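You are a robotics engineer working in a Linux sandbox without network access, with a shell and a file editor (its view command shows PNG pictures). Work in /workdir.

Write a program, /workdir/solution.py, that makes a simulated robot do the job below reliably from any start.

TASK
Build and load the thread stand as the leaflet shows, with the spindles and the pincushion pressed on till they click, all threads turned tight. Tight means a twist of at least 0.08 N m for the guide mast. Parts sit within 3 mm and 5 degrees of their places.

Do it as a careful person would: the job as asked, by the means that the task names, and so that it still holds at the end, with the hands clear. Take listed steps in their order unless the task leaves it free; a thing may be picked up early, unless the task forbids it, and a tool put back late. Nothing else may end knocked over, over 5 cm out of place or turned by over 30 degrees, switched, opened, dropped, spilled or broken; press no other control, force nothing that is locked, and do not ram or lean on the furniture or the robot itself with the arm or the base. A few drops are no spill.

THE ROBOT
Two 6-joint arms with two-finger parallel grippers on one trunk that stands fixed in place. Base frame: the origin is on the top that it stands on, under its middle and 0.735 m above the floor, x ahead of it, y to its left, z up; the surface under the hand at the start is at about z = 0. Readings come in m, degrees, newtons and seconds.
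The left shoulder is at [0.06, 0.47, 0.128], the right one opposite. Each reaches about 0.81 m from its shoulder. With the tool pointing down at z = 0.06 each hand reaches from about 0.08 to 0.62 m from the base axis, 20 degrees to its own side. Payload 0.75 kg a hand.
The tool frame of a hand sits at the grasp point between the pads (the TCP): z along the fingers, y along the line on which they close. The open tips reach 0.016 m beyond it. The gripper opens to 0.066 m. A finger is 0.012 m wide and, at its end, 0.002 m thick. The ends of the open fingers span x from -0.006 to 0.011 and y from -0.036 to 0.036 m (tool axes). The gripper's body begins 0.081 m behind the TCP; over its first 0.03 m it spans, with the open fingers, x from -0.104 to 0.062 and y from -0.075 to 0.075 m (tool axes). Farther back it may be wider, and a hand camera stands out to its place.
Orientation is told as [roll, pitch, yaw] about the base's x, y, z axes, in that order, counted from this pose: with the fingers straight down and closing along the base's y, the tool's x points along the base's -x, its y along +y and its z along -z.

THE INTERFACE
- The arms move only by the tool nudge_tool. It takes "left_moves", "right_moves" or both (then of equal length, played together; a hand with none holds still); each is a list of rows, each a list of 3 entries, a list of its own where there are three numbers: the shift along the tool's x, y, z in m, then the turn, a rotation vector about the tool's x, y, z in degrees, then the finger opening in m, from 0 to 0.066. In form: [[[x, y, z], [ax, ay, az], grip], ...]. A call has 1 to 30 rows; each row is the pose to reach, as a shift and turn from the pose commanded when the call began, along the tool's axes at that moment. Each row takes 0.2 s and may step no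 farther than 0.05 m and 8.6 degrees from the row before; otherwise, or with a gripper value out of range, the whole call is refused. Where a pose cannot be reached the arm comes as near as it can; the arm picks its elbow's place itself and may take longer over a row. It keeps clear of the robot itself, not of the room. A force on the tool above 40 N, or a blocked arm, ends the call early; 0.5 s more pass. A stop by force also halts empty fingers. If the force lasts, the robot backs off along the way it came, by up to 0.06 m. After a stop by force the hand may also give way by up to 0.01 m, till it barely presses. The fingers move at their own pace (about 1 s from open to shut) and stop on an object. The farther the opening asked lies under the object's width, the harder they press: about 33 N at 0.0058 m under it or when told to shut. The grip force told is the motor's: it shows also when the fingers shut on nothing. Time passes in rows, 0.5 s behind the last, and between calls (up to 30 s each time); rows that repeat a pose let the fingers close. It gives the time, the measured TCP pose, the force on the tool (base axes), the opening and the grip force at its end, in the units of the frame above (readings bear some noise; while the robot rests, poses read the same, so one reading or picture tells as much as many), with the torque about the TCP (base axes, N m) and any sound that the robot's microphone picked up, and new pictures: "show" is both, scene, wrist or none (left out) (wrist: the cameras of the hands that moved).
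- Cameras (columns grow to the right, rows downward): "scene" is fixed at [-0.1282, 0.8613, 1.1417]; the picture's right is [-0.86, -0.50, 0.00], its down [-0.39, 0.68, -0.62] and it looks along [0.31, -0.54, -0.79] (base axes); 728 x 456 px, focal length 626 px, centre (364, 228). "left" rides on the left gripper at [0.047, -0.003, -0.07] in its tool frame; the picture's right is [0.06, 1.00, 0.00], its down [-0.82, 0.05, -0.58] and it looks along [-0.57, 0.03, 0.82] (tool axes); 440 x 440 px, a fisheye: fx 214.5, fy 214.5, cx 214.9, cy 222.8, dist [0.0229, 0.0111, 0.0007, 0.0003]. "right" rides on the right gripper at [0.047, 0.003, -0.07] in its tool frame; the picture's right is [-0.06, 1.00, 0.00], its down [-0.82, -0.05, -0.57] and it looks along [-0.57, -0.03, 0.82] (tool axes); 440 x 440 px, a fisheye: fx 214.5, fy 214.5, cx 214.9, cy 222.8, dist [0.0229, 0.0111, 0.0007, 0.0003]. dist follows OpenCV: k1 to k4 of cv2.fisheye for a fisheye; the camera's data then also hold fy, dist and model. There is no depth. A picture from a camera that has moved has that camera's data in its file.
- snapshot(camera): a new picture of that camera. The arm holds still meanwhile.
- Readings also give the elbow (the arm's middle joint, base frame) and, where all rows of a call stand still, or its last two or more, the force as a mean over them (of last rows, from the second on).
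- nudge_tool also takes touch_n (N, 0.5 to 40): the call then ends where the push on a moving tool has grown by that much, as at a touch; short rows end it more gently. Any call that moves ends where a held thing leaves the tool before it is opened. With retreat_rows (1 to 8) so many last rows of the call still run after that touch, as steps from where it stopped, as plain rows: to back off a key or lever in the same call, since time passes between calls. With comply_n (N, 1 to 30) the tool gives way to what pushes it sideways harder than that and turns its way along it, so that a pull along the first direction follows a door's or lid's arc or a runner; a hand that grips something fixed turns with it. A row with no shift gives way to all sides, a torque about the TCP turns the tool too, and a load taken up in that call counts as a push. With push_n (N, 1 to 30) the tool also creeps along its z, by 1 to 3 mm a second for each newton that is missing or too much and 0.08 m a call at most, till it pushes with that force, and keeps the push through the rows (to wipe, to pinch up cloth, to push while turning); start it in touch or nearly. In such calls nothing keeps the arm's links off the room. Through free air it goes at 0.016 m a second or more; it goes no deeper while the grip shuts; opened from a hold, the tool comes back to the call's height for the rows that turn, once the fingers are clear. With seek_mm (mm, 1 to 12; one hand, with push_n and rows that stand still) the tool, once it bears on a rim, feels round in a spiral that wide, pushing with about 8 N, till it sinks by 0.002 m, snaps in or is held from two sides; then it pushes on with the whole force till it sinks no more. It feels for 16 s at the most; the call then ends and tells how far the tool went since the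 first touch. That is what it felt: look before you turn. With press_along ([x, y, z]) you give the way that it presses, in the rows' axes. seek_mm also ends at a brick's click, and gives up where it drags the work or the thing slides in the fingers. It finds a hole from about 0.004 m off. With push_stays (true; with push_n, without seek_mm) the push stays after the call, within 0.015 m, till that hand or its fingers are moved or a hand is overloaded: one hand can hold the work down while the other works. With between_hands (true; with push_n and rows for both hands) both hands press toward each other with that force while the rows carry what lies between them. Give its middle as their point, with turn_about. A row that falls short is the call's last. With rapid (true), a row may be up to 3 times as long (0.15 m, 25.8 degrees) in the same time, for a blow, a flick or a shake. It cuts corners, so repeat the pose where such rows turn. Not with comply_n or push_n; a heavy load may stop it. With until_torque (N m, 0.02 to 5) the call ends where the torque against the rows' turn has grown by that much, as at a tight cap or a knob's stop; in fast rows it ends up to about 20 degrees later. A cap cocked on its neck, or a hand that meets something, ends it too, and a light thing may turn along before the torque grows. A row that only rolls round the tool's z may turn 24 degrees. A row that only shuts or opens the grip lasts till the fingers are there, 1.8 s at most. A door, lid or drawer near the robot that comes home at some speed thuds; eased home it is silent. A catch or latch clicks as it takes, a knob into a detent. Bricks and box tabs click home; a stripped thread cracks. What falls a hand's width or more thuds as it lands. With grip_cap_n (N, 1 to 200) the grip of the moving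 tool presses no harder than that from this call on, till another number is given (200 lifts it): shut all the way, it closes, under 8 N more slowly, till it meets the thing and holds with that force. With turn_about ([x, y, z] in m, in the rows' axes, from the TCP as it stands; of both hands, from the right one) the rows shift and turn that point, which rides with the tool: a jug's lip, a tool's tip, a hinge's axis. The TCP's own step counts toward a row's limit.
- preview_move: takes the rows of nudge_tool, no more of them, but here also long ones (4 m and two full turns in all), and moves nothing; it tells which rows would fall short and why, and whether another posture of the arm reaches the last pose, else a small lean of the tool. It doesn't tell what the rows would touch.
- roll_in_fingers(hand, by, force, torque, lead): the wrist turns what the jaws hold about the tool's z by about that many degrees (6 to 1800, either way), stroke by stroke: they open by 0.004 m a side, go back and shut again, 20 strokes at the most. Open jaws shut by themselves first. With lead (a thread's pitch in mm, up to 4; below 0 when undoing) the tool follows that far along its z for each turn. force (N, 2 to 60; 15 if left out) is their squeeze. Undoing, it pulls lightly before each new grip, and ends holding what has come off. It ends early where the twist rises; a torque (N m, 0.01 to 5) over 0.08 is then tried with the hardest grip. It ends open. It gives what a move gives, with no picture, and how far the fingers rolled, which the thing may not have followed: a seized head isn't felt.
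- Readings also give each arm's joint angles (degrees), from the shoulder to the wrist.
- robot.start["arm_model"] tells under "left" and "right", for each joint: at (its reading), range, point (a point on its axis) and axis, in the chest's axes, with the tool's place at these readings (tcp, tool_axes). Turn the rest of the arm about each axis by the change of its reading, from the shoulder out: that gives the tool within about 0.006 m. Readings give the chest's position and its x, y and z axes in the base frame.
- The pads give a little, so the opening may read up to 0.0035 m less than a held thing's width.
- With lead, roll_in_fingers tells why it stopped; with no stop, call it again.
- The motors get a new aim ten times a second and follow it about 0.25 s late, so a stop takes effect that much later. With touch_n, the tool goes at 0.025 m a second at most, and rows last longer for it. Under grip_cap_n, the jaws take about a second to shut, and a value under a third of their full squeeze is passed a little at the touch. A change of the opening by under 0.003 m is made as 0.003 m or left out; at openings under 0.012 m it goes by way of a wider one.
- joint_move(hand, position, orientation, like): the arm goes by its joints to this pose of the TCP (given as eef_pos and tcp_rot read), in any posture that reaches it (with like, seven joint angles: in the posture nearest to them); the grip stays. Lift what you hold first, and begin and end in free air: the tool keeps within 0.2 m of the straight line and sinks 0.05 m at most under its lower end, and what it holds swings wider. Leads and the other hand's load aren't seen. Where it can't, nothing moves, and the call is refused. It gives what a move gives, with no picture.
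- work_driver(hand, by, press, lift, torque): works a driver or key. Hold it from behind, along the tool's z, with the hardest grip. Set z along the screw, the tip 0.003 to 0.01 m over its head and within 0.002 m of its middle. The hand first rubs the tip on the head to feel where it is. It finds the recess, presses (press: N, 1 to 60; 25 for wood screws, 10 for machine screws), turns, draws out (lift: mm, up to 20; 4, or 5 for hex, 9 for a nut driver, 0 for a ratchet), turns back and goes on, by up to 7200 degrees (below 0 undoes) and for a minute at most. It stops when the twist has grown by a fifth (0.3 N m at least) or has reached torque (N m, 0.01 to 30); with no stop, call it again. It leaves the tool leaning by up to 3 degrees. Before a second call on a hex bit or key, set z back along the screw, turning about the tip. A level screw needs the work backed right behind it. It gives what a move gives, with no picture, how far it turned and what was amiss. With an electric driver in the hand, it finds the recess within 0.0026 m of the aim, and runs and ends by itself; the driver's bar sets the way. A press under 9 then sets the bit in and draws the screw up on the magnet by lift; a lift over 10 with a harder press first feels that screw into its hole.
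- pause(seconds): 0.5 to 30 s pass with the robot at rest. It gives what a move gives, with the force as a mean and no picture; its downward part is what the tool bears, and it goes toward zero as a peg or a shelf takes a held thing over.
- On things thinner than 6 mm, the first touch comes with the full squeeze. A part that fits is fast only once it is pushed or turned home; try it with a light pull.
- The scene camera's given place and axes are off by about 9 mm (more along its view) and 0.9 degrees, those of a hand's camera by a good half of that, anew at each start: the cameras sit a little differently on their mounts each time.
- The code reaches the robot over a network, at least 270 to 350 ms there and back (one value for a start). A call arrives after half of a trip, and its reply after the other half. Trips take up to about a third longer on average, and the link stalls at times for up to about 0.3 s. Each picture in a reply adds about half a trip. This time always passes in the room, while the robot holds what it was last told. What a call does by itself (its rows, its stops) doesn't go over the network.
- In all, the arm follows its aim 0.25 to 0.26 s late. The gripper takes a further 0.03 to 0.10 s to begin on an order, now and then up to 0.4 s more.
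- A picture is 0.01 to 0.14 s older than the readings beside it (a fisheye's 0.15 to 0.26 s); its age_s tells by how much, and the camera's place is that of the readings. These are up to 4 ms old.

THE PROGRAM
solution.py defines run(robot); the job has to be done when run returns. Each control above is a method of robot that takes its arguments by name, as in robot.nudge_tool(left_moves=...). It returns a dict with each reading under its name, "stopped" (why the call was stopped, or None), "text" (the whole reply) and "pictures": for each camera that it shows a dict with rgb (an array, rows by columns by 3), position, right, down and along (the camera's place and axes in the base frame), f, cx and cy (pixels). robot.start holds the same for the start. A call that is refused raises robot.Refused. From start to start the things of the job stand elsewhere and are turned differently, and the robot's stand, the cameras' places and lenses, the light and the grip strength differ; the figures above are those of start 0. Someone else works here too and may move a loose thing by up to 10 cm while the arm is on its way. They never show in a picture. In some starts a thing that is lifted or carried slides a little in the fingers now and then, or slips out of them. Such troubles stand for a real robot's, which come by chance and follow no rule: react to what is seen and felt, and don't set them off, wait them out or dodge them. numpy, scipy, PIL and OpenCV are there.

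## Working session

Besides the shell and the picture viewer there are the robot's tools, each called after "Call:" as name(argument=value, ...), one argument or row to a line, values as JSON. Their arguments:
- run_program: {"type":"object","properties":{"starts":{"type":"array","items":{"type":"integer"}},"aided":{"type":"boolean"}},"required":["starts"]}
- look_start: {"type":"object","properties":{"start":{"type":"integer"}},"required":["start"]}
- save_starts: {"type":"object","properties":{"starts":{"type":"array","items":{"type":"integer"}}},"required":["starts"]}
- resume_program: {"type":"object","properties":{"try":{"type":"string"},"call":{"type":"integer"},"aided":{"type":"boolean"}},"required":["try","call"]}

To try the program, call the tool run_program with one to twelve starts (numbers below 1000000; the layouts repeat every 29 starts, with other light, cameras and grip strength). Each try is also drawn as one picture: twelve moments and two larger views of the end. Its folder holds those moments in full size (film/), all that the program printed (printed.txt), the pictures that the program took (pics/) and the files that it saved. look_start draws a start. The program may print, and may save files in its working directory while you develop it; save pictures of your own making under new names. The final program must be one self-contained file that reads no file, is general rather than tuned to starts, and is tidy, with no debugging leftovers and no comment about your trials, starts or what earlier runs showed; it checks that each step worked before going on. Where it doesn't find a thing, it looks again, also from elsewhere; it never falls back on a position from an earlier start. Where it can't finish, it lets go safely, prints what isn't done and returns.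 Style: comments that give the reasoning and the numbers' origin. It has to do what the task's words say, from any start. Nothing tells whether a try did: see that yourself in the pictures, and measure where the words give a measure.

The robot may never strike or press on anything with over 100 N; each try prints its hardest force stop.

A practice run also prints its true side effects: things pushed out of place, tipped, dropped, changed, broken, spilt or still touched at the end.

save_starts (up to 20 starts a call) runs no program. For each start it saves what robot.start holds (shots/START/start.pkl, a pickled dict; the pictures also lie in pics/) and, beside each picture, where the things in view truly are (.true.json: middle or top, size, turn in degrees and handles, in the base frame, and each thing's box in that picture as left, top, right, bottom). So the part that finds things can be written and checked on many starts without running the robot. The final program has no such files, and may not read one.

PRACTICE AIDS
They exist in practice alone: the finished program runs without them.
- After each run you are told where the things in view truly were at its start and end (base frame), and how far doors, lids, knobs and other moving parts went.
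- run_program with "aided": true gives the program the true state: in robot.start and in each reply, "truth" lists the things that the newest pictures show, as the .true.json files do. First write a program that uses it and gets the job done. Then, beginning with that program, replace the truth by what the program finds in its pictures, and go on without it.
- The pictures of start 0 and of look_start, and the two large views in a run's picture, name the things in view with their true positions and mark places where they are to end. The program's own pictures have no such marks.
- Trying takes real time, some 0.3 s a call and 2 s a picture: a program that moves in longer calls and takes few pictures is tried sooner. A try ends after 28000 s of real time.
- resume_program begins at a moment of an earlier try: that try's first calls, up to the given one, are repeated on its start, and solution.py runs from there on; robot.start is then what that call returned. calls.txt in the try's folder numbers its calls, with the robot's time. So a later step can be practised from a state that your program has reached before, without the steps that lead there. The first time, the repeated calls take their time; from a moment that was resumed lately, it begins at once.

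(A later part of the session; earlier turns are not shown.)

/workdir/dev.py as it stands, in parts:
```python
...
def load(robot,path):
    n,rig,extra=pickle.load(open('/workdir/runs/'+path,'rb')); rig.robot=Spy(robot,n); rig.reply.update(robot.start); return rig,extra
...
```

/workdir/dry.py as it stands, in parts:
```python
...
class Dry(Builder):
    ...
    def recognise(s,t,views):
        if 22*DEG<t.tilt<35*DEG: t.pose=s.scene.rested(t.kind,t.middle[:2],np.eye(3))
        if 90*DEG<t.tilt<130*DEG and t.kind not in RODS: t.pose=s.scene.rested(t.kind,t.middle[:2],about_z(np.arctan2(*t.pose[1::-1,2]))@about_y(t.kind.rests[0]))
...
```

```bash
cd /workdir && python3 - <<'E'
import pickle,numpy as np
F=pickle.load(open('found.pkl','rb'))
for n in sorted(F):
    p=dict(F[n]).get('pincushion')
    if p is not None: print(n, round(np.degrees(np.arccos(p[2,2]))), end='; ')
E
echo; cat src/p5_parts.py
```

```text
0 80; 1 1; 2 2; 6 177; 7 1; 11 177; 13 31; 16 1; 22 0; 24 1; 26 177; 28 2; 


# ----------------------------------------------------------------------------
# The parts: their looks, their bulk and where to grip them. Sizes are in mm,
# measured in rectified pictures; a part's origin is the middle of its foot.
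# ----------------------------------------------------------------------------
class Solid:
    """An upright cylinder (one half-width) or a box (two) between two heights, in mm."""

    def __init__(self, half, bottom, top, x=0, y=0):
        self.centre = MM * np.array([x, y, (bottom + top) / 2])
        self.half = MM * np.r_[half, (top - bottom) / 2]

    def distance(self, points):
        local = points - self.centre
        if len(self.half) == 2:
            local = np.stack([np.hypot(local[..., 0], local[..., 1]), local[..., 2]], -1)
        beyond = abs(local) - self.half
        return np.sqrt((np.maximum(beyond, 0) ** 2).sum(-1)) + np.minimum(beyond.max(-1), 0)

    def points(self, spacing):
        """Points on the surface, at most this far apart."""
        ticks = [np.linspace(-h, h, int(np.ceil(2 * h / spacing)) + 1) for h in self.half]
        if len(self.half) == 2:
            count = max(8, int(2 * np.pi * self.half[0] / spacing))
            return np.vstack([ring_edge(self.centre + z * UP, self.half[0], DARKER, count)[:, :3]
                              for z in ticks[1]])
        grid = np.array(list(itertools.product(*ticks)))
        return self.centre + grid[(abs(grid) > self.half - 1e-9).any(1)]


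# tone: (red - green) + i (blue - yellow) over the brightness, and how far its hue varies.
# look: the weights of red, green and blue whose sum rises from this colour to grey.
Colour = namedtuple("Colour", "tone spread look")
BLUE = Colour(-0.12 + 0.88j, 16 * DEG, (0.7, 0.35, -0.85, 0))
BEIGE = Colour(0.07 - 0.22j, 25 * DEG, (-0.9, 0, 0.9, 0))
PINK = Colour(0.9 - 0.03j, 14 * DEG, (-0.45, 0.8, -0.2, 0))
RED = Colour(1.12 - 0.5j, 11 * DEG, (-0.8, 0.2, 0.6, 0))
WOOD = Colour(0.22 - 0.40j, 25 * DEG, (-0.8, 0, 0.8, 0))
THREADS = {"blue": BLUE, "beige": BEIGE, "pink": PINK}  # the leaflet's order, toward the peg


class Kind:
    """grip: the height at which the pads hold it; width: what the opening then reads;
    rests: the tilts in degrees, other than upright, at which it can lie; round: whether
    it is the same from all sides."""

    def __init__(self, name, outline, solids, colours=(), grip=0, width=0, rests=()):
        self.name, self.outline, self.solids, self.colours = name, outline, solids, colours
        self.grip, self.width, self.rests = MM * grip, MM * width, DEG * np.array(rests)
        self.points = np.vstack([solid.points(0.008) for solid in solids])
        self.middle = self.points[:, 2].max() / 2 * UP
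        self.radius = np.hypot(*self.points[:, :2].T).max()
        self.round = all(len(solid.half) == 2 for solid in solids)
        # For colours to be looked up, a round part needs points on its end faces too.
        inner = [self.points * [part, part, 1] for part in ((1, 0.65) if self.round else (1,))]
        self.skin = np.vstack([points[abs(self.distance(points)) < MM] for points in inner])

    def distance(self, points):
        return np.min([solid.distance(points) for solid in self.solids], 0)


def block(half, height, holes=()):
    """The outline of a wooden block with holes (x, radius) along its middle."""
    rings = [ring_edge(MM * np.array([x, 0, height]), MM * radius, DARKER, int(3 * radius)) for x, radius in holes]
    return lambda eye: np.vstack([slab_edges(eye, MM * np.array(half), 0, MM * height,
                                             WOOD.look, WOOD.look, 0.005), *rings])


def cone(colour):
    """The outline of a cone of thread on its white flange, and of the white tube that stands out of it."""
    thread = Round([(22, 5), (17.9, 61), (9.8, 64.5)], colour.look, [(25, 0.5, BRIGHTER)])
    tube = Round([(9.8, 64.5), (9.8, 69.7)], -np.array(colour.look), [(7.35, 69.7, DARKER)], spacing=2)
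    foot = Round([(25, 0), (25, 4)], BRIGHTER, [(13, 0, DARKER)])

    def outline(eye):
        edges = np.vstack([thread.outline(eye), tube.outline(eye)])
        if eye[2] > 0.03:
            return edges
        # One that has fallen over shows its foot instead, and the flange and the thread hide what is behind them.
        over_flange = edges[:, :3] + (eye - edges[:, :3]) * (edges[:, 2] / (edges[:, 2] - min(eye[2], -MM)))[:, None]
        shown = (np.hypot(*over_flange[:, :2].T) > 0.025) | (eye[2] > 0)
        return np.vstack([edges[shown & (edges[:, 2] > MM) & ~thread.hides(edges[:, :3], eye)], foot.outline(eye)])

    return outline


MAST = Kind("mast",
            Round([(6.9, 0), (6.9, 134.6), (5.5, 136), (3.9, 136), (3.9, 147.8), (2.4, 149.3)], ANY_SHADE,
                  [(5.5, 136, ANY_SHADE), (2.4, 149.3, ANY_SHADE)], spacing=1.3).outline,
            [Solid(7, 0, 136), Solid(3.9, 136, 149)], (), 82, 12.5, [90])
SPINDLE = Kind("spindle",
               Round([(3.8, 0), (3.8, 89), (2.8, 90)], ANY_SHADE, [(2.8, 90, ANY_SHADE)], spacing=0.8).outline,
               [Solid(3.8, 0, 90)], (), 38, 6.6, [90])
RODS = (MAST, SPINDLE)
MAST_SHOULDER = 0.136  # where its pin begins
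SPINDLE_DEPTH, SPINDLE_HEIGHT = 0.010, 0.080  # how far it goes into the plate, and stands out of it
HOLDER = Kind("cone holder",
              Round([(18, 0), (18, 3.5), (11.8, 3.5), (8.3, 29.8)], BRIGHTER,
                    [(4.4, 29.8, DARKER), (8.3, 29.8, ANY_SHADE)], spacing=2).outline,
              [Solid(18, 0, 4), Solid(11.5, 4, 16), Solid(10, 16, 30)], (), 18, 19.5, [107, 180])
CUSHION = Kind("pincushion",
               Round([(15.1, 0), (15.1, 10), (14, 10)]
                     + [(16.5 * np.cos(angle), 16.5 + 12 * np.sin(angle)) for angle in np.linspace(-0.3, 1.4, 7)],
                     RED.look, [(4, 0, DARKER), (15.1, 0, WOOD.look)]).outline,
               [Solid(15.1, 0, 11), Solid(16.5, 11, 23), Solid(11, 23, 28)], (WOOD, RED), 17, 32, [83, 180])
CONES = [Kind(name + " cone", cone(colour),
              [Solid(25, 0, 5), Solid(22, 5, 35), Solid(20, 35, 63), Solid(10, 63, 70)],
              (colour,), 45, 36, [97]) for name, colour in THREADS.items()]
BOBBINS = [Kind(name + " bobbin", Round([(12.6, 0), (12.6, 11)], colour.look, [(2.9, 11, DARKER)]).outline,
                [Solid(12.6, 0, 11)], (colour,), 8, 24.1, [90]) for name, colour in THREADS.items()]
BAR = Kind("guide bar", block((122, 10), 9, [(-110, 4.6), (-68, 2.3), (0, 2.3), (68, 2.3), (110, 4.6)]), [Solid((122, 10), 0, 9)], (WOOD,), 6.5, 19)
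BAR_ON_EDGE = Kind("guide bar on its edge", block((122, 4.5), 20), [Solid((122, 4.5), 0, 20)], (WOOD,))
RACK = Kind("rack", block((114, 30), 24), [Solid((114, 30), 0, 24)], (WOOD,))
RACK_SLOTS = [(MAST, -0.09), (SPINDLE, -0.045), (SPINDLE, 0.0), (SPINDLE, 0.045), (MAST, 0.09)]
RACK_FLOOR = 0.004  # the height at which the masts and spindles stand in the rack
PLATE = Kind("base", plate_outline,
             [Solid(PLATE_HALF / MM, 0, 14), Solid(4, 14, 23, *PEG[:2] / MM),
              *[Solid(3, 14, 23, *stud[:2] / MM) for stud in STUDS],
              *[Solid(2.5, 14, 30, *pin[:2] / MM) for pin in PINS]])
# The leaflet's easel, from the middle of its foot up its slope, and the robot's own post and feet.
EASEL = Kind("easel", None, [Solid((215, 15), -10, 305, 0, 15)])
POST = Kind("post", None, [Solid(54, 0, 50), Solid(48, 50, 75), Solid(36, 75, 125), Solid((60, 22), 125, 450, -40)])
FOOT = Kind("arm's foot", None, [Solid(112, 0, 50)])
# The hand in the tool's frame, from the task's figures and pictures of one hand by the other:
# the fingers' rail, the motor, the fisheye, the second camera, the wrist and, roughly, the fingers.
HAND = Kind("hand", None, [Solid((22, 76), -108, -72), Solid((32, 30), -200, -108, -3), Solid((20, 11), -93, -70, 42),
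                           Solid((35, 23), -135, -82, -70), Solid((45, 45), -230, -135), Solid((25, 45), -72, 16)])


class Thing:
    def __init__(self, kind, where, seat=None):
        self.kind, self.pose = kind, where
        self.carrier, self.seat = None, seat  # the plate or the rack, and its pose on that
        self.in_hand = self.doubt = None  # while it is held: its pose in the tool's frame, and the covariance

    @property
    def middle(self):
        return apply(self.pose, self.kind.middle)

    @property
    def points(self):
        return apply(self.pose, self.kind.points)

    @property
    def tilt(self):
        return angle_between(self.pose[:3, 2], UP)

    @property
    def is_lying_rod(self):
        return self.kind in RODS and self.tilt > 50 * DEG

    def distance(self, points):
        return self.kind.distance(apply(inverse(self.pose), points))
```

```bash
cd /workdir && cat src/p6_finding.py
```

```text
# ----------------------------------------------------------------------------
# Finding things. Where the pictures, laid out on a level plane, agree on a
# part's colour, its outline is tried in each way in which it can lie.
# ----------------------------------------------------------------------------
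CELL = 0.0025
TABLE = np.stack(np.meshgrid(np.arange(TABLE_NEAR, 0.8, CELL), np.arange(-0.6, 0.65, CELL), indexing="ij"), -1)


def from_above(views, height, feature):
    """The mean of feature(view), a picture, over the views, as laid out on a level plane.
    A view counts the more, the nearer it is. Gives also the sum of the weights."""
    points = np.dstack([TABLE, np.full(TABLE.shape[:2], height)])
    total, weights = 0, 1e-3
    for view in views:
        pixels = view.pixels(points).astype(np.float32)
        weight = view.shows(pixels) * (0.3 / np.linalg.norm(points - view.camera[:3, 3], axis=-1)) ** 2
        total = total + weight * cv2.remap(np.float32(feature(view)), pixels, None, cv2.INTER_LINEAR)
        weights = weights + weight
    return total / weights, weights


def votes_for(views, height, feature):
    """The same mean, but less where the views are few or far."""
    mean, weights = from_above(views, height, feature)
    return mean * weights / (weights + 0.3)


def best_rectangle(image, half, rim, yaws):
    """x, y and yaw of the rectangle in which the image stands out most from a rim round it."""
    size = int((norm(half) + 2 * rim) / CELL)
    grid = CELL * np.mgrid[-size:size + 1, -size:size + 1].transpose(1, 2, 0)
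    found = []
    for yaw in yaws:
        beyond = (abs(grid @ about_z(yaw)[:2, :2]) - half).max(-1)
        inner, outer = (-rim < beyond) & (beyond < 0), (0 < beyond) & (beyond < rim)
        score = cv2.filter2D(image, -1, inner / inner.sum() - outer / outer.sum(),
                             borderType=cv2.BORDER_REPLICATE)
        found.append((score.max(), *TABLE.reshape(-1, 2)[score.argmax()], yaw))
    return np.array(max(found)[1:])


def logarithm(view):
    return np.log(cv2.GaussianBlur(np.float32(view.rgb), (0, 0), 0.7) + 6)


def darkness(view):
    level = logarithm(view).mean(2)
    return np.clip(np.percentile(level[view.free > 0], 90) - level, 0, 0.6)


def plate_tint(view):
    tint = logarithm(view) @ [-1, 0.5, 0.5]
    return np.clip(tint - np.median(tint[view.free > 0]), -0.05, 0.25)


def likeness(rgb, colour):
    """From 0 to 1 for each white-balanced pixel: how much it is of this colour."""
    red, green, blue = np.moveaxis(rgb, -1, 0)
    tone = (red - green + 1j * (blue - (red + green) / 2)) / ((red + green + blue) / 3 + 8) / colour.tone
    return np.clip(abs(tone) / 0.3 - 1, 0, 1) * np.exp(-0.5 * (np.angle(tone) / colour.spread) ** 2)


def spots(view, size, operation):
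    """How much darker (black hat) or brighter (top hat) than round about the things are that
    are narrower than size px in every direction; edges and stripes don't count."""
    level, line = logarithm(view).min(2), np.eye(size, dtype=np.uint8)
    lines = np.ones((1, size), np.uint8), np.ones((size, 1), np.uint8), line, line[::-1].copy()
    return np.min([cv2.morphologyEx(level, operation, line) for line in lines], 0)


def streaks(view):
    """From 0 to 1, in two layers: how much a pixel is on a narrow bright streak, as the sheen
    along a lying rod is, and how much on a dark one amid white, as a rod on the bare table is."""
    level, discs = logarithm(view).min(2), [cv2.getStructuringElement(cv2.MORPH_ELLIPSE, (size, size)) for size in (17, 13)]
    bright, dark = cv2.morphologyEx(level, cv2.MORPH_TOPHAT, discs[0]), cv2.morphologyEx(level, cv2.MORPH_BLACKHAT, discs[1])
    amid_white = level + dark > np.percentile(level[view.free > 0], 90) - 0.45
    return np.clip([5 * bright - 0.25, 12 * dark * amid_white - 0.6], 0, 1).astype(np.float32)


def plumb_lines(view):
    """From 0 to 1: how near a pixel is to an edge that runs toward the point right under the camera."""
    level, (rows, columns) = logarithm(view).mean(2), np.indices(view.free.shape)
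    slope = gaussian_filter(level, 0.6, order=(0, 1)) + 1j * gaussian_filter(level, 0.6, order=(1, 0))
    bearing = np.angle(columns + 1j * rows - view.pixels(view.camera[:3, 3] - UP) @ [1, 1j])
    across = -((slope / np.exp(1j * bearing)) ** 2).real
    return gaussian_filter(np.tanh(np.sqrt(np.maximum(across, 0)) / (1.5 * EDGE_FLOOR)), 2.5)


def streak_merits(kind, views, poses, layer):
    """For each pose of a lying rod: how much of its axis is on a streak, less how much is on one
    beside it and beyond its ends."""
    length, along = 2 * kind.middle[2], np.linspace(0.02, 0.98, 20)[:, None] * 2 * kind.middle
    zones = [np.vstack([along + side * aside * EY for side in (1, -1)]) for aside in (0.25 * kind.radius, kind.radius + 0.004)]
    zones.append(np.array([z * UP for beyond in (0.004, 0.008, 0.012) for z in (-beyond, length + beyond)]))
    totals, weights = np.zeros((2, 3, len(poses)))
    for view in views:
        picture, weight = streaks(view)[layer], (0.2 / norm(view.camera[:3, 3] - apply(poses[0], kind.middle))) ** 2
        for index, zone in enumerate(zones):
            pixels = np.float32(view.pixels(zone @ poses[:, :3, :3].transpose(0, 2, 1) + poses[:, None, :3, 3]))
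            totals[index] += weight * (view.shows(pixels) * cv2.remap(picture, pixels, None, cv2.INTER_LINEAR)).mean(1)
            weights[index] += weight * view.shows(pixels).mean(1)
    return [1, -0.7, -0.4] @ (totals / (weights + 0.05))


def best_of(kind, views, poses, margin=np.inf):
    """Of many poses near the first, the one at which a rod's edges within this margin of its ends fit best,
    as (merit, pose)."""
    merits = np.zeros(len(poses))
    for view in views:
        edges = kind.outline(apply(inverse(poses[0]), view.camera[:3, 3]))
        edges = edges[abs(edges[:, 2] - kind.middle[2]) > kind.middle[2] - margin]
        merits += rough_merits(view, inverse(view.camera) @ poses, edges) / len(views)
    return merits.max(), poses[merits.argmax()]


def right_way_round(kind, views, where):
    """The pose of a lying rod, or the one with its ends changed. A mast's ends differ in their edges. A
    spindle's are alike, so the one that points to the nearer shoulder is taken for its top."""
    ways = where, where @ pose(2 * kind.middle, turn(np.pi * EX))
    if kind is SPINDLE:
        return max(ways, key=lambda way: min(list(SHOULDER.values()) - where[:3, 3], key=norm) @ way[:3, 2])
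    slides = np.array([pose(MM * np.array([0, aside, along])) for aside in (0, -1.5, 1.5) for along in range(-16, 17, 2)])
    return max((best_of(kind, views, way @ slides, 0.02) for way in ways), key=lambda entry: entry[0])[1]


def evidence(kind, view):
    if kind.colours:
        rgb = cv2.GaussianBlur(np.float32(view.rgb / view.white), (0, 0), 0.8)
        return np.max([likeness(rgb, colour) for colour in kind.colours], 0)
    # A white holder is bright on the mat; on the white table, only its dark bore gives it away.
    amid_white = cv2.erode(darkness(view), np.ones((13, 13))) < 0.3
    bore = cv2.dilate(spots(view, 13, cv2.MORPH_BLACKHAT) * amid_white, np.ones((5, 5)))
    return 3 * (np.clip(bore - 0.1, 0, 0.3) + np.clip(spots(view, 35, cv2.MORPH_TOPHAT) - 0.3, 0, 0.1))


def masked(view, things):
    """A copy of the view without what these things cover."""
    view = copy.copy(view)
    view.free = view.free.copy()
    for thing in things:
        view.cover(thing.points)
    return view


def views_of(point, views, things, count=4):
    """The nearest views that show a point, without what stands before it."""
    found = []
    for view in sorted(views, key=lambda view: norm(view.camera[:3, 3] - point)):
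        eye = view.camera[:3, 3]
        if len(found) < count and view.shows(view.pixels(point)):
            ray = np.linspace(point, eye, 40)[1:]
            found.append(masked(view, [thing for thing in things if thing.kind not in (PLATE, EASEL)
                                       and 0 < thing.distance(ray).argmin() and thing.distance(ray).min() < 0.15]))
    return found


def colour_match(kind, views, where):
    """How well the side of a part that faces the cameras shows its colours, from 0 to 1. Of two
    colours, the second begins 10.5 mm above the foot, as on the pincushion; each has to be there."""
    matches, zones = [], []
    for view in views:
        toward = unit(apply(inverse(where), view.camera[:3, 3]) - kind.middle)
        # Rays from a little inside the part toward the camera; what counts is where they leave it.
        rays = (0.85 * kind.skin + 0.15 * kind.middle)[:, None] + np.linspace(0, 2 * kind.radius, 24)[:, None] * toward
        inside = np.cumsum(kind.distance(rays) < 0.001, 1).argmax(1)
        points = rays[np.arange(len(rays)), inside][inside < 8]
        pixels = view.pixels(apply(where, points))
        counted = view.shows(pixels) & ((kind not in CONES) | (points[:, 2] > 0.005))  # a cone's flange is white
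        if counted.any():
            rgb, zone = view.colours(pixels[counted]) / view.white, (points[counted, 2] > 0.0105) * (len(kind.colours) - 1)
            matches += list(np.choose(zone, [likeness(rgb, colour) for colour in kind.colours]))
            zones += list(zone)
    if not zones:
        return 0.0
    counts = np.bincount(zones)
    return (np.bincount(zones, matches) / (counts + 1))[counts >= 0.3 * counts.max()].min()


def fit_pose(kind, views, where, shift, rise, tilt, spin=0.0):
    """The part's pose near a guess that is so uncertain, and its merit from 0 to 1: the
    share of its edges that is found, lessened if its colour is missing."""
    if not views:
        return where, 0.0
    spread, middle = np.r_[shift, shift, rise, tilt, tilt, spin], apply(where, kind.middle)
    cameras = [inverse(view.camera) for view in views]

    def part_at(z):
        step = spread * z[:6]
        return pose(middle + step[:3], where[:3, :3] @ turn(step[3:])) @ pose(-kind.middle)

    def place(z):
        # Each picture may be off by about a pixel against the others.
        part, slips = part_at(z), 0.2 * DEG * z[6:].reshape(-1, 2)
        return [pose(rotation=turn([*slip, 0])) @ camera @ part for slip, camera in zip(slips, cameras)]

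    def merit_of(fit):  # a few edge points, or a pose far from the guess, prove little
        return fit.found.sum() / (fit.seen.sum() + 12) - 0.01 * max(0, fit.z[:6] @ fit.z[:6] - 8)

    fit = fit_outlines([(view, kind.outline) for view in views], place, 6 + 2 * len(views))
    merit = merit_of(fit)
    if kind.colours and 0.2 < merit < 0.7:
        close = fit_outlines([(view, any_shade(kind.outline)) for view in views], place, len(fit.z), fit.z)
        if merit_of(close) - 0.1 > merit:  # it has more edges to choose from
            fit, merit = close, merit_of(close) - 0.1
    if kind.colours:
        match = colour_match(kind, views, part_at(fit.z))
        if DEBUG: DEBUG(kind.name, 'tilt %.0f edges %.2f colour %.2f' % (angle_between(part_at(fit.z)[:3, 2], UP) / DEG, merit, match))
        merit *= min(1.0, 0.3 + 1.3 * match)  # bores and tubes take up a part of it
    return part_at(fit.z), merit


def plate_place(views):
    """x, y and yaw of the plate, from its tint; the wooden peg tells its ends apart."""
    x, y, yaw = best_rectangle(from_above(views, MAT_TOP + PLATE_TOP, plate_tint)[0],
                               PLATE_HALF, 0.02, DEG * np.arange(0, 180, 4))
    warmth = from_above(views, MAT_TOP + PLATE_TOP + 0.005, lambda view: evidence(CUSHION, view))[0]
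    pegs = [apply(flat_pose(x, y, yaw + half_turn), PEG)[:2] for half_turn in (0, np.pi)]
    yaw += np.pi * np.argmax([warmth[np.linalg.norm(TABLE - peg, axis=-1) < 0.016].max(initial=0) for peg in pegs])
    return x, y, wrap(yaw)


def easel_pose(views, mat):
    """The easel stands 0.03 m behind the mat and leans back by 30 degrees. The dark panel
    of its leaflet lies 0.05 m up the slope and 0.1 m to the right of the middle."""
    slope = mat @ pose((0, MAT_HALF[1] + 0.029, -MAT_TOP), turn(-30 * DEG * EX))
    along = np.arange(-0.15, 0.35, 0.004)
    points = apply(slope, np.stack(np.broadcast_arrays(along[:, None], 0, np.linspace(0.03, 0.07, 5)), -1))
    total, count = 0, 0.3
    for view in views:
        pixels = view.pixels(points).astype(np.float32)
        total = total + view.shows(pixels) * cv2.remap(darkness(view), pixels, None, cv2.INTER_LINEAR)
        count = count + view.shows(pixels)
    panel = along[gaussian_filter1d((total / count).mean(1), 10).argmax()]
    return slope @ pose((panel - 0.1, 0, 0))


SURE = 0.45  # a merit that wrong places stay well under
DEBUG = None


class Scene:
    """What is known to be on the table, apart from what the hands hold."""

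    def __init__(self, calibration):
        self.calibration = calibration
        self.plate = Thing(PLATE, None)
        self.retries = 0  # how often the step at hand has failed
        self.racked = [Thing(kind, None, pose((x, 0, RACK_FLOOR))) for kind, x in RACK_SLOTS]
        self.false_leads = []  # where the fingers found no rod though the pictures seemed to show one
        self.things = [Thing(POST, np.eye(4))] + [Thing(FOOT, pose(shoulder * [1, 1, 0])) for shoulder in SHOULDER.values()]

    @property
    def mat(self):
        return self.calibration.frame("mat")

    def all(self, kind):
        return [thing for thing in self.things if thing.kind is kind]

    def loose(self, kind):
        return [thing for thing in self.all(kind) if thing.carrier is not self.plate]

    def without(self, *left_out):
        return [thing for thing in self.things if thing not in left_out]

    def forget(self, thing):
        self.things = [other for other in self.things if thing not in (other, other.carrier)]

    def unrack(self, thing):
        self.racked = [rod for rod in self.racked if rod is not thing]

    def update(self):
        """Move the plate to where the filter has it, and all things along with their carriers."""
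        self.plate.pose = self.calibration.frame("plate")
        for rack, rod in itertools.product(self.all(RACK), self.racked):
            self.things, rod.carrier = self.without(rod) + [rod], rack
        for thing in self.things:
            if thing.carrier is not None:
                thing.pose = thing.carrier.pose @ thing.seat

    def landmarks(self, eye, mounted):
        """Outlines, in the plate's frame, of what an eye sees of those mounted parts that have no play.
        The more is mounted, the less shows of the plate itself."""
        for thing in mounted:
            if thing.kind not in (HOLDER, BAR, *CONES):
                edges = any_shade(thing.kind.outline)(apply(inverse(thing.pose), eye))
                if thing.kind in RODS:  # lower down, they mirror what is behind them
                    edges = edges[edges[:, 2] > 2 * thing.kind.middle[2] - 0.03]
                # Points that lie within about 3 px of each other tell no more than one.
                edges = edges[np.unique(np.round(70 * unit(apply(thing.pose, edges[:, :3]) - eye)), True, axis=0)[1]]
                rays = np.linspace(apply(thing.pose, edges[:, :3]), eye, 60, axis=1)
                hidden = [other.distance(rays).min(1) < 0.002 for other in self.without(thing) if other.carrier is self.plate]
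                edges = edges[~np.any(hidden + [np.zeros(len(edges))], 0)]
                edges[:, :3] += thing.seat[:3, 3]
                yield lambda _, edges=edges: edges

    def ground(self, points):
        """The height of the mat, or of the bare table, under points."""
        return MAT_TOP * (abs(apply(inverse(self.mat), points)[..., :2]) < MAT_HALF).all(-1)

    def on_table(self, points):
        """How far points are from the table's nearest edge."""
        left = TABLE_HALF[0] + apply(inverse(self.mat), points)[..., 0]
        return np.min([self.off_walls(points), left, points[..., 0] - TABLE_NEAR], 0)

    def off_walls(self, points):
        """How far points are from the walls, which stand along the table's right and far edges."""
        return (TABLE_HALF - apply(inverse(self.mat), points)[..., :2]).min(-1)

    def levels(self, kind):
        """What a part can lie on: each a frame in its top face and its half sizes."""
        blocks = [(thing.pose, thing.kind.solids[0].half) for thing in self.all(PLATE) + self.all(RACK) if kind is not RACK]
        return [(self.mat, MAT_HALF)] + [(shifted(where, 2 * half[2] * UP), half[:2]) for where, half in blocks]

    def floor(self, kind, points):
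        """The height of the topmost of these under points."""
        return np.max([top[2, 3] * (abs(apply(inverse(top), points)[..., :2]) < half).all(-1)
                       for top, half in self.levels(kind)], 0)

    def rested(self, kind, xy, rotation):
        """The pose of a part so turned, with its middle over xy, let down till it touches."""
        where = pose((*xy, 0), rotation) @ pose(-kind.middle)
        points = apply(where, kind.points)
        return shifted(where, (self.floor(kind, points) - points[:, 2]).max() * UP)

    def laid(self, kind, xy, heading):
        """The pose of a lying rod. Across an edge, it slopes so that its middle is lowest."""
        along, slopes = kind.middle[2] * np.linspace(-1, 1, 31), np.linspace(-0.4, 0.4, 81)
        floor = self.floor(kind, apply(flat_pose(*xy, heading), along[:, None] * EX))
        heights = (floor - slopes[:, None] * along).max(1) + kind.radius
        rotation = about_z(heading) @ about_y(np.arctan2(1, slopes[heights.argmin()]))
        return pose((*xy, heights.min()), rotation) @ pose(-kind.middle)

    def follow_streak(self, kind, views, xy, heading):
        """The (merit, pose) of a rod that lies about so. Its edges mirror the ground, so its streak has to do."""
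        for step in (0.003, 0.001):
            trials = [self.laid(kind, xy + about_z(heading)[:2, :2] @ [1.5 * along, aside], heading + 12 * turned)
                      for along, aside, turned in step * np.mgrid[-3:4, -3:4, -3:4].reshape(3, -1).T]
            # Other bright streaks reach 0.5, other dark ones 0.35.
            merits = np.max([streak_merits(kind, views, np.array(trials), layer) + bias for layer, bias in enumerate((-0.05, 0.1))], 0)
            where = trials[merits.argmax()]
            xy, heading = apply(where, kind.middle)[:2], np.arctan2(where[1, 2], where[0, 2])
        return merits.max(), right_way_round(kind, views, where)

    def lying(self, kind, xy, yaw=0.0):
        """The ways in which a part can lie at a place, the likeliest first: each a pose, how
        uncertain its tilt is, and a handicap for the freedom that this gives the fit."""
        flat = self.rested(kind, xy, about_z(yaw))
        yield flat, 0.5 * DEG, 0.0
        for (top, half), axis in itertools.product(self.levels(kind), (0, 1)):
            local = apply(inverse(top) @ flat, kind.points)
            sign = np.sign(local[:, axis].mean())
            beyond = sign * local[:, axis] - half[axis]
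            if beyond.min() < 0.005 and beyond.mean() > -0.006 and abs(local[:, 1 - axis]).min() < half[1 - axis]:
                # With its middle past an edge, it tips over that edge till its far side lands.
                for reach in beyond.max() + np.array([-0.003, 0.003]):
                    slope = np.arcsin(min(0.7, MAT_TOP / max(reach, MM)))
                    tipped = turn(slope * sign * np.cross(UP, top[:3, axis])) @ about_z(yaw)
                    yield self.rested(kind, xy, tipped), 0.2 * slope + DEG, 0.03
        for tilt in kind.rests if kind not in RODS else ():
            for heading in np.arange(0, 2 * np.pi, np.pi / 6) if tilt < 3 else [0]:
                yield self.rested(kind, xy, about_z(heading) @ about_y(tilt)), (9 if tilt < 3 else 2) * DEG, 0.06

    def identify(self, kind, views, xy, shift, yaw=0.0, last=None):
        """The best of the ways in which a part can lie near xy, or lay when last seen: (merit, pose)."""
        if kind in RODS and last is not None and last[2, 2] < 0.5:
            return self.follow_streak(kind, views, xy, np.arctan2(last[1, 2], last[0, 2]))
        best, spin = (-1.0, None), 0 if kind.round else 2 * DEG
        guesses = list(self.lying(kind, xy, yaw))
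        if last is not None and angle_between(last[:3, 2], UP) > 2 * DEG:
            guesses.insert(0, (last if kind is SPINDLE else self.rested(kind, xy, last[:3, :3]), 2 * DEG, 0.01))
        for guess, tilt, handicap in guesses:
            if best[0] < 0.85 - 2 * handicap:
                where, merit = fit_pose(kind, views, guess, shift, 0.0007 + 0.02 * tilt, tilt, spin)
                if not handicap:  # it stands flat, which tells its height and tilt better than a picture
                    where = self.rested(kind, apply(where, kind.middle)[:2], about_z(yaw_of(where)))
                best = max(best, (merit - handicap, where), key=lambda entry: entry[0])
        return best

    def open_to(self, margin):
        """Which cells of the table have nothing known standing on them or within this margin."""
        points = np.dstack([TABLE, np.full(TABLE.shape[:2], 0.04)])
        return (self.on_table(points) > 0.025) & np.all([thing.distance(points) > margin for thing in self.things], 0)

    def find_lying(self, kind, views, known):
        """The best few places, as (merit, pose), for a rod that has fallen over."""
        points, found = np.dstack([TABLE, np.zeros(TABLE.shape[:2])]), []
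        clear, heights = [masked(view, known) for view in views], self.floor(kind, points) + kind.radius
        for layer, tries in enumerate((3, 2)):
            votes = votes_for(clear, heights, lambda view: streaks(view)[layer]) * self.open_to(0)
            for _ in range(tries):
                *xy, heading = best_rectangle(votes, np.r_[kind.middle[2], kind.radius], 0.008, DEG * np.arange(0, 180, 4))
                merit, where = self.follow_streak(kind, views_of(np.r_[xy, 0.02], views, known), xy, heading)
                if all(norm(apply(where, kind.middle) - apply(other, kind.middle)) > 0.02 for _, other in found):
                    found.append((merit, where))
                votes[kind.distance(apply(inverse(self.laid(kind, xy, heading)), points) * [0, 1, 1]) < 0.01] = 0
        return found

    def find_leaning(self, views, known):
        """For each free hole in the plate, the (merit, pose) of a spindle that has dropped into it.
        It leans by 8 degrees at the hole's bottom, and by more if it is stuck higher up."""
        tilts = [tilt for tilt in sorted(DEG * np.mgrid[-27:28:1.5, -27:28:1.5, 0:1].reshape(3, -1).T, key=norm) if norm(tilt) < 27 * DEG]
        leans = np.array([pose(rotation=turn(tilt)) @ pose(-SPINDLE_DEPTH / max(1, norm(tilt) / (8 * DEG)) * UP) for tilt in tilts])
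        for hole in HOLES:
            mouth = self.plate.pose @ pose(hole)
            near = views_of(apply(mouth, 0.03 * UP), views, known)
            if all(thing.distance(apply(mouth, 0.005 * UP)) > 0 for thing in known):
                where, merit = fit_pose(SPINDLE, near, best_of(SPINDLE, near, mouth @ leans)[1], 0.001, 0.0015, DEG)
                # The wider the cone of leans, the likelier it is that other edges fit one of them.
                yield merit + (0.05 if where[2, 2] > np.cos(10 * DEG) else -0.05), where

    def find(self, kind, views, count=1):
        """The best few places, as (merit, pose), for parts of a kind that are not known yet."""
        height = 0.034 if kind is HOLDER else MAT_TOP + kind.middle[2]
        known = [thing for thing in self.things if thing.kind not in (PLATE, POST, FOOT)]
        clear = [masked(view, known) for view in views]
        if kind in RODS:  # one that is dropped may also land on its foot
            votes = np.min([votes_for(clear, part * height, plumb_lines) for part in (0.4, 0.8, 1.3, 1.7)], 0)
            found, tries, size = self.find_lying(kind, views, known), 8, 0.011
            found += self.find_leaning(views, known) if kind is SPINDLE else ()
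        else:
            votes, found, tries, size = votes_for(clear, height, lambda view: evidence(kind, view)), [], count + 3, kind.radius
        if not kind.round:
            *xy, yaw = best_rectangle(votes, kind.solids[0].half[:2], 0.02, DEG * np.arange(0, 180, 3))
            near = views_of(np.r_[xy, height], views, known)
            found = [self.identify(kind, near, xy, 0.005, yaw)]
            if kind is BAR and found[0][0] < 0.7:  # if it was dropped, it may have landed on its edge
                merit, where = self.identify(BAR_ON_EDGE, near, xy, 0.005, yaw)
                found.append((merit - 0.1, where @ pose(BAR_ON_EDGE.middle, turn(90 * DEG * EX)) @ pose(-BAR.middle)))
            return [max(found, key=lambda entry: entry[0])]
        inner, outer = (cv2.GaussianBlur(votes, (0, 0), part * size / CELL) for part in (0.28, 1.0))
        votes = (inner - outer) * self.open_to(0.2 * size)
        while tries and sum(merit > SURE + 0.2 * (kind in RODS) for merit, _ in found) < count and votes.max() > 0.1:
            xy = TABLE.reshape(-1, 2)[votes.argmax()]
            merit, where = self.identify(kind, views_of(np.r_[xy, height], views, known, 3), xy, 0.3 * size)
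            if DEBUG: DEBUG('==', kind.name, xy / MM, votes.max(), merit)
            votes[np.linalg.norm(TABLE - xy, axis=-1) < 1.7 * size] = 0
            if all(norm(apply(where, kind.middle) - apply(other, kind.middle)) > 0.02 for _, other in found):
                found, tries = found + [(merit, where)], tries - 1
        found = [(merit - 0.12 * sum(norm(apply(where, kind.middle) - lead) < 0.04 for lead in self.false_leads), where)
                 for merit, where in found] if kind in RODS else found
        return sorted(found, key=lambda entry: -entry[0])[:count]
```

```bash
cd /workdir && sed -i 's/if 22\*DEG<t.tilt<35\*DEG: t.pose/if 24.9*DEG<t.tilt<25.1*DEG: t.pose/' dry.py && (python3 dry.py 13 2>&1 | cut -c1-200 &) ; python3 build.py; awk 'length>120 && !/DEBUG/ && !/self\.note\(/ {print FILENAME":"FNR": "$0}' src/p*.py | sed 's/^src\///; s/_[a-z]*\.py//'; sleep 45
```

```text
unused: []
2727 lines; 59 over 120
p3:156:             nudged = self._fit_view(view, marks, self.covariance + np.diag(np.r_[np.zeros(37), 0.004, 0.004, 0.025] ** 2))
p5:112: BAR = Kind("guide bar", block((122, 10), 9, [(-110, 4.6), (-68, 2.3), (0, 2.3), (68, 2.3), (110, 4.6)]), [Solid((122, 10), 0, 9)], (WOOD,), 6.5, 19)
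p6:76:     level, discs = logarithm(view).min(2), [cv2.getStructuringElement(cv2.MORPH_ELLIPSE, (size, size)) for size in (17, 13)]
p6:77:     bright, dark = cv2.morphologyEx(level, cv2.MORPH_TOPHAT, discs[0]), cv2.morphologyEx(level, cv2.MORPH_BLACKHAT, discs[1])
p6:95:     zones = [np.vstack([along + side * aside * EY for side in (1, -1)]) for aside in (0.25 * kind.radius, kind.radius + 0.004)]
p6:124:     slides = np.array([pose(MM * np.array([0, aside, along])) for aside in (0, -1.5, 1.5) for along in range(-16, 17, 2)])
p6:172:             rgb, zone = view.colours(pixels[counted]) / view.white, (points[counted, 2] > 0.0105) * (len(kind.colours) - 1)
p6:252:         self.things = [Thing(POST, np.eye(4))] + [Thing(FOOT, pose(shoulder * [1, 1, 0])) for shoulder in SHOULDER.values()]
p6:293:                 hidden = [other.distance(rays).min(1) < 0.002 for other in self.without(thing) if other.carrier is self.plate]
p6:313:         blocks = [(thing.pose, thing.kind.solids[0].half) for thing in self.all(PLATE) + self.all(RACK) if kind is not RACK]
p6:341:             merits = np.max([streak_merits(kind, views, np.array(trials), layer) + bias for layer, bias in enumerate((-0.05, 0.1))], 0)
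p6:393:                 *xy, heading = best_rectangle(votes, np.r_[kind.middle[2], kind.radius], 0.008, DEG * np.arange(0, 180, 4))
p6:403:         tilts = [tilt for tilt in sorted(DEG * np.mgrid[-27:28:1.5, -27:28:1.5, 0:1].reshape(3, -1).T, key=norm) if norm(tilt) < 27 * DEG]
p6:404:         leans = np.array([pose(rotation=turn(tilt)) @ pose(-SPINDLE_DEPTH / max(1, norm(tilt) / (8 * DEG)) * UP) for tilt in tilts])
p6:423:             votes, found, tries, size = votes_for(clear, height, lambda view: evidence(kind, view)), [], count + 3, kind.radius
p7:22:         parts += [((FINGER + opening / 2 * EY) * [1, side, 1], 0.002 + 0.04 * (0.016 - FINGER[:, 2])) for side in (1, -1)]
p7:157:                 cost = rising + sinking + cost_of(across) + 0.3 * np.clip((LOOSE_TOP - lowest(across, body)) / 0.03, 0, 1).sum()
p7:200:         options.append((0.5 * strain(arm.hand, tool) + 5 * norm(tool[:3, 3] - arm.tool[:3, 3]) + 0.3 * abs(yaw), spot, tool))
p7:210:     return where @ np.array([pose(rotation=about_z(angle)) for angle in DEG * np.arange(0, 360, 10 if kind.round else 180)])
p7:252:     return [(3.0 * (kind is MAST and lean != 0), holding(kind.grip, lean * DEG, PAD * [0, 1, 1] if kind is MAST else PAD))
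p7:296:         rim = np.vstack([np.linspace(a, b, int(norm(b - a) / 0.02) + 1, False) for a, b in zip(outline, np.roll(outline, 1, 0))])
p7:301:                  + 1.5 * np.linalg.norm(grid - thing.middle[:2], axis=1) + (floor[:, 0] == 0) * (2 if kind is HOLDER else 0.3))
p7:309:         if len(chosen) < 16 and all(norm(xy - other) > 0.03 or other_rotation is not rotation for _, other, other_rotation in chosen):
p7:311:     return [Goal(scene.rested(kind, xy, rotation), 0.06, FULL_SPAN) for _, xy, rotation in chosen], [cost for cost, _, _ in chosen]
p7:340:     for heading in yaw_of(thing.pose) + DEG * np.array([90, 270] if thing.kind is BAR and thing.tilt > 50 * DEG else range(0, 360, 20)):
p7:346:         cost = (6 * (np.maximum(0, 1 - gaps[:, -1] / 0.05) ** 2).mean(1).sum() + 0.5 * np.cos(heading + 2.4 * scene.retries)
p7:366: HANDLES = [(pin, 0.0105, 0.005) for pin in PINS[::2]] + [(stud, 0.0085, 0.006) for stud in STUDS] + [(PEG, 0.0085, 0.008)]
p7:404:     for x, y, yaw in itertools.product(np.arange(0.24, 0.42, 0.012), np.arange(0.0, 0.32, 0.016), DEG * np.arange(0, 360, 15)):
p7:438:                 costs = np.array([max(strain(hand, where @ hold) for where in path[::3]) + 1 + hold[2, 2] for hold in holds])
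p7:444:                         gap = min(clearance(scene, tools, body, standing).min(), 0.006 + clearance(scene, tools[:1], body, riding)[0])
p7:449:         if left[0] + right[0] < best[0] and hands_apart([where @ left[2] for where in path[::3]], [where @ right[2] for where in path[::3]]):
p8:47:     options = [fit_near(load.in_hand, load.doubt + 0.1**2 * play + np.diag([0, 0, 0, 0, bumped * 0.3 * DEG, 0]) ** 2, 0)]
p8:51:         aside, sunk = MM * np.mgrid[-4:4.1, round((lowest_hold - held_at) / MM):(highest_hold - held_at) / MM].reshape(2, -1)
p8:114:             off = norm(miss[:2]) + 0.11 * abs(turned) + 1e-6  # only the bar can be turned amiss; its holes are 0.11 m out
p8:154:         clear = masked(view, self.loads() + [thing for thing in self.scene.things if thing.kind not in (PLATE, POST, FOOT)])
p8:157:         plate += [Mark("plate", outline, masked(view, self.loads())) for outline in self.scene.landmarks(view.camera[:3, 3], fast)]
p8:162:         view.faces_plate = sum(mark.view.shows(view.pixels(apply(self.scene.plate.pose, mark.outline(eye)[:, :3]))).sum()
p8:177:         cost, tool, hand = min(options, key=lambda option: option[0] + 2 * norm(self.arms[option[2]].tool[:3, 3] - point))
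p8:228:             greys = np.vstack([view.colours(view.pixels(grid))[view.shows(view.pixels(grid))] for view in views if view.hand == hand])
p8:283:                 points.sort(key=lambda point: -min([norm((view.camera[:3, 3] - point)[:2]) for view in views], default=0) - point[0] - self.search_bias(point))
p8:286:             tried.append(hints[0] if hints and len(tried) < 2 * (len(SEARCH_POINTS) - len(points)) + 3 else points.pop(0))
p8:305:         views = [masked(view, self.loads() + [rod for rod in self.scene.things if rod.carrier is anchor]) for view in views]
p8:308:         merit, where = self.scene.identify(anchor.kind, views, anchor.middle[:2], 0.004, yaw_of(anchor.pose), anchor.pose)
p8:367:         self.settle(arm, tool, depth=0.003 if lying else -0.0005)  # for a lying rod, till the fingertips touch the ground
p8:413:         raised = goal._replace(where=shifted(goal.where, 0.002 * UP))  # a slide in the fingers may have used up the tips' room
p9:64:                 if any([self.learn(view, 0.75) for view in views]):  # once one view has fixed it, the others need show less
p9:100:             count = 2 + int((1 + 0.4 * slide.bent) * norm(end[:3, 3] - start[:3, 3]) / 0.006 + abs(wrap(yaw_of(end) - yaw_of(start))) / (2.5 * DEG))
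p9:108:             self.calibration.doubt("plate", 0.005, 0.05, (*(after.mean(0) - about_z(yaw)[:2, :2] @ before.mean(0)), yaw))
p9:148:             aim = flat_pose(radius * np.cos(angle), radius * np.sin(angle), 3 * radius * np.sin(1.7 * angle), step.entry + height)
p9:183:             bears = "torque" in (arm.roll(angle, THREAD_PITCH * angle / (2 * np.pi), until_torque=TIGHT)["stopped"] or "")
p9:195:                 if sorted(np.abs(twists))[-2] > TIGHT and self.screwed[number] > THREAD_TURN and arm.width > MAST.width - 0.002:
p9:252:         cost, index, hand = min((*best_station(self.scene, hand, tools, opening, 0.05, self.scene.without(thing), limit=FINE_SPAN), hand)
p9:265:             tool = shifted(thing.pose @ hold, (merit > SURE) * (apply(where, grip) - apply(thing.pose, grip)) * [1, 1, 0])
p9:272:         arm, tool = self.reach_for(thing, [holding(2 * thing.kind.middle[2], lean * DEG, TIPS) for lean in (0, 15, -15)], 0.0)
p9:285:             where, merit = fit_pose(thing.kind, near, thing.pose, 0.0008, 0.0015, 0.7 * DEG, 0 if thing.kind.round else 0.3 * DEG)
p9:340:             regrip = self.scene.retries % 3 == 0 and (step.kind not in RODS or self.scene.retries > 3)  # rods roll and topple
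p9:341:             if arm.load and (regrip or self.is_spare(arm.load, number) or not np.isfinite(self.station(arm, self.goal(step))[0])):
p9:344:         if (step.kind is not SPINDLE and self.missing(step.kind) > 0 and number not in self.mounted and lost_at is not None
p9:355:         return next((number for number in waiting if STEPS[number].kind in rods and number not in self.mounted), waiting[0])
13 ok 39s calls 841 rows 3198 |  [288. 176.] -90 ['cone', 'guid'] 0.0; aside cohol0.2 gubal1.6 blcor1.3 blbor0.8 bebor0.8 pibor0.8 | cost l0.1/0.0 l0.3/0.3 r0.5/0.0 l0.1/0.0 l0.1/0.0 l0.3/0.1 l0.3/0.3
```

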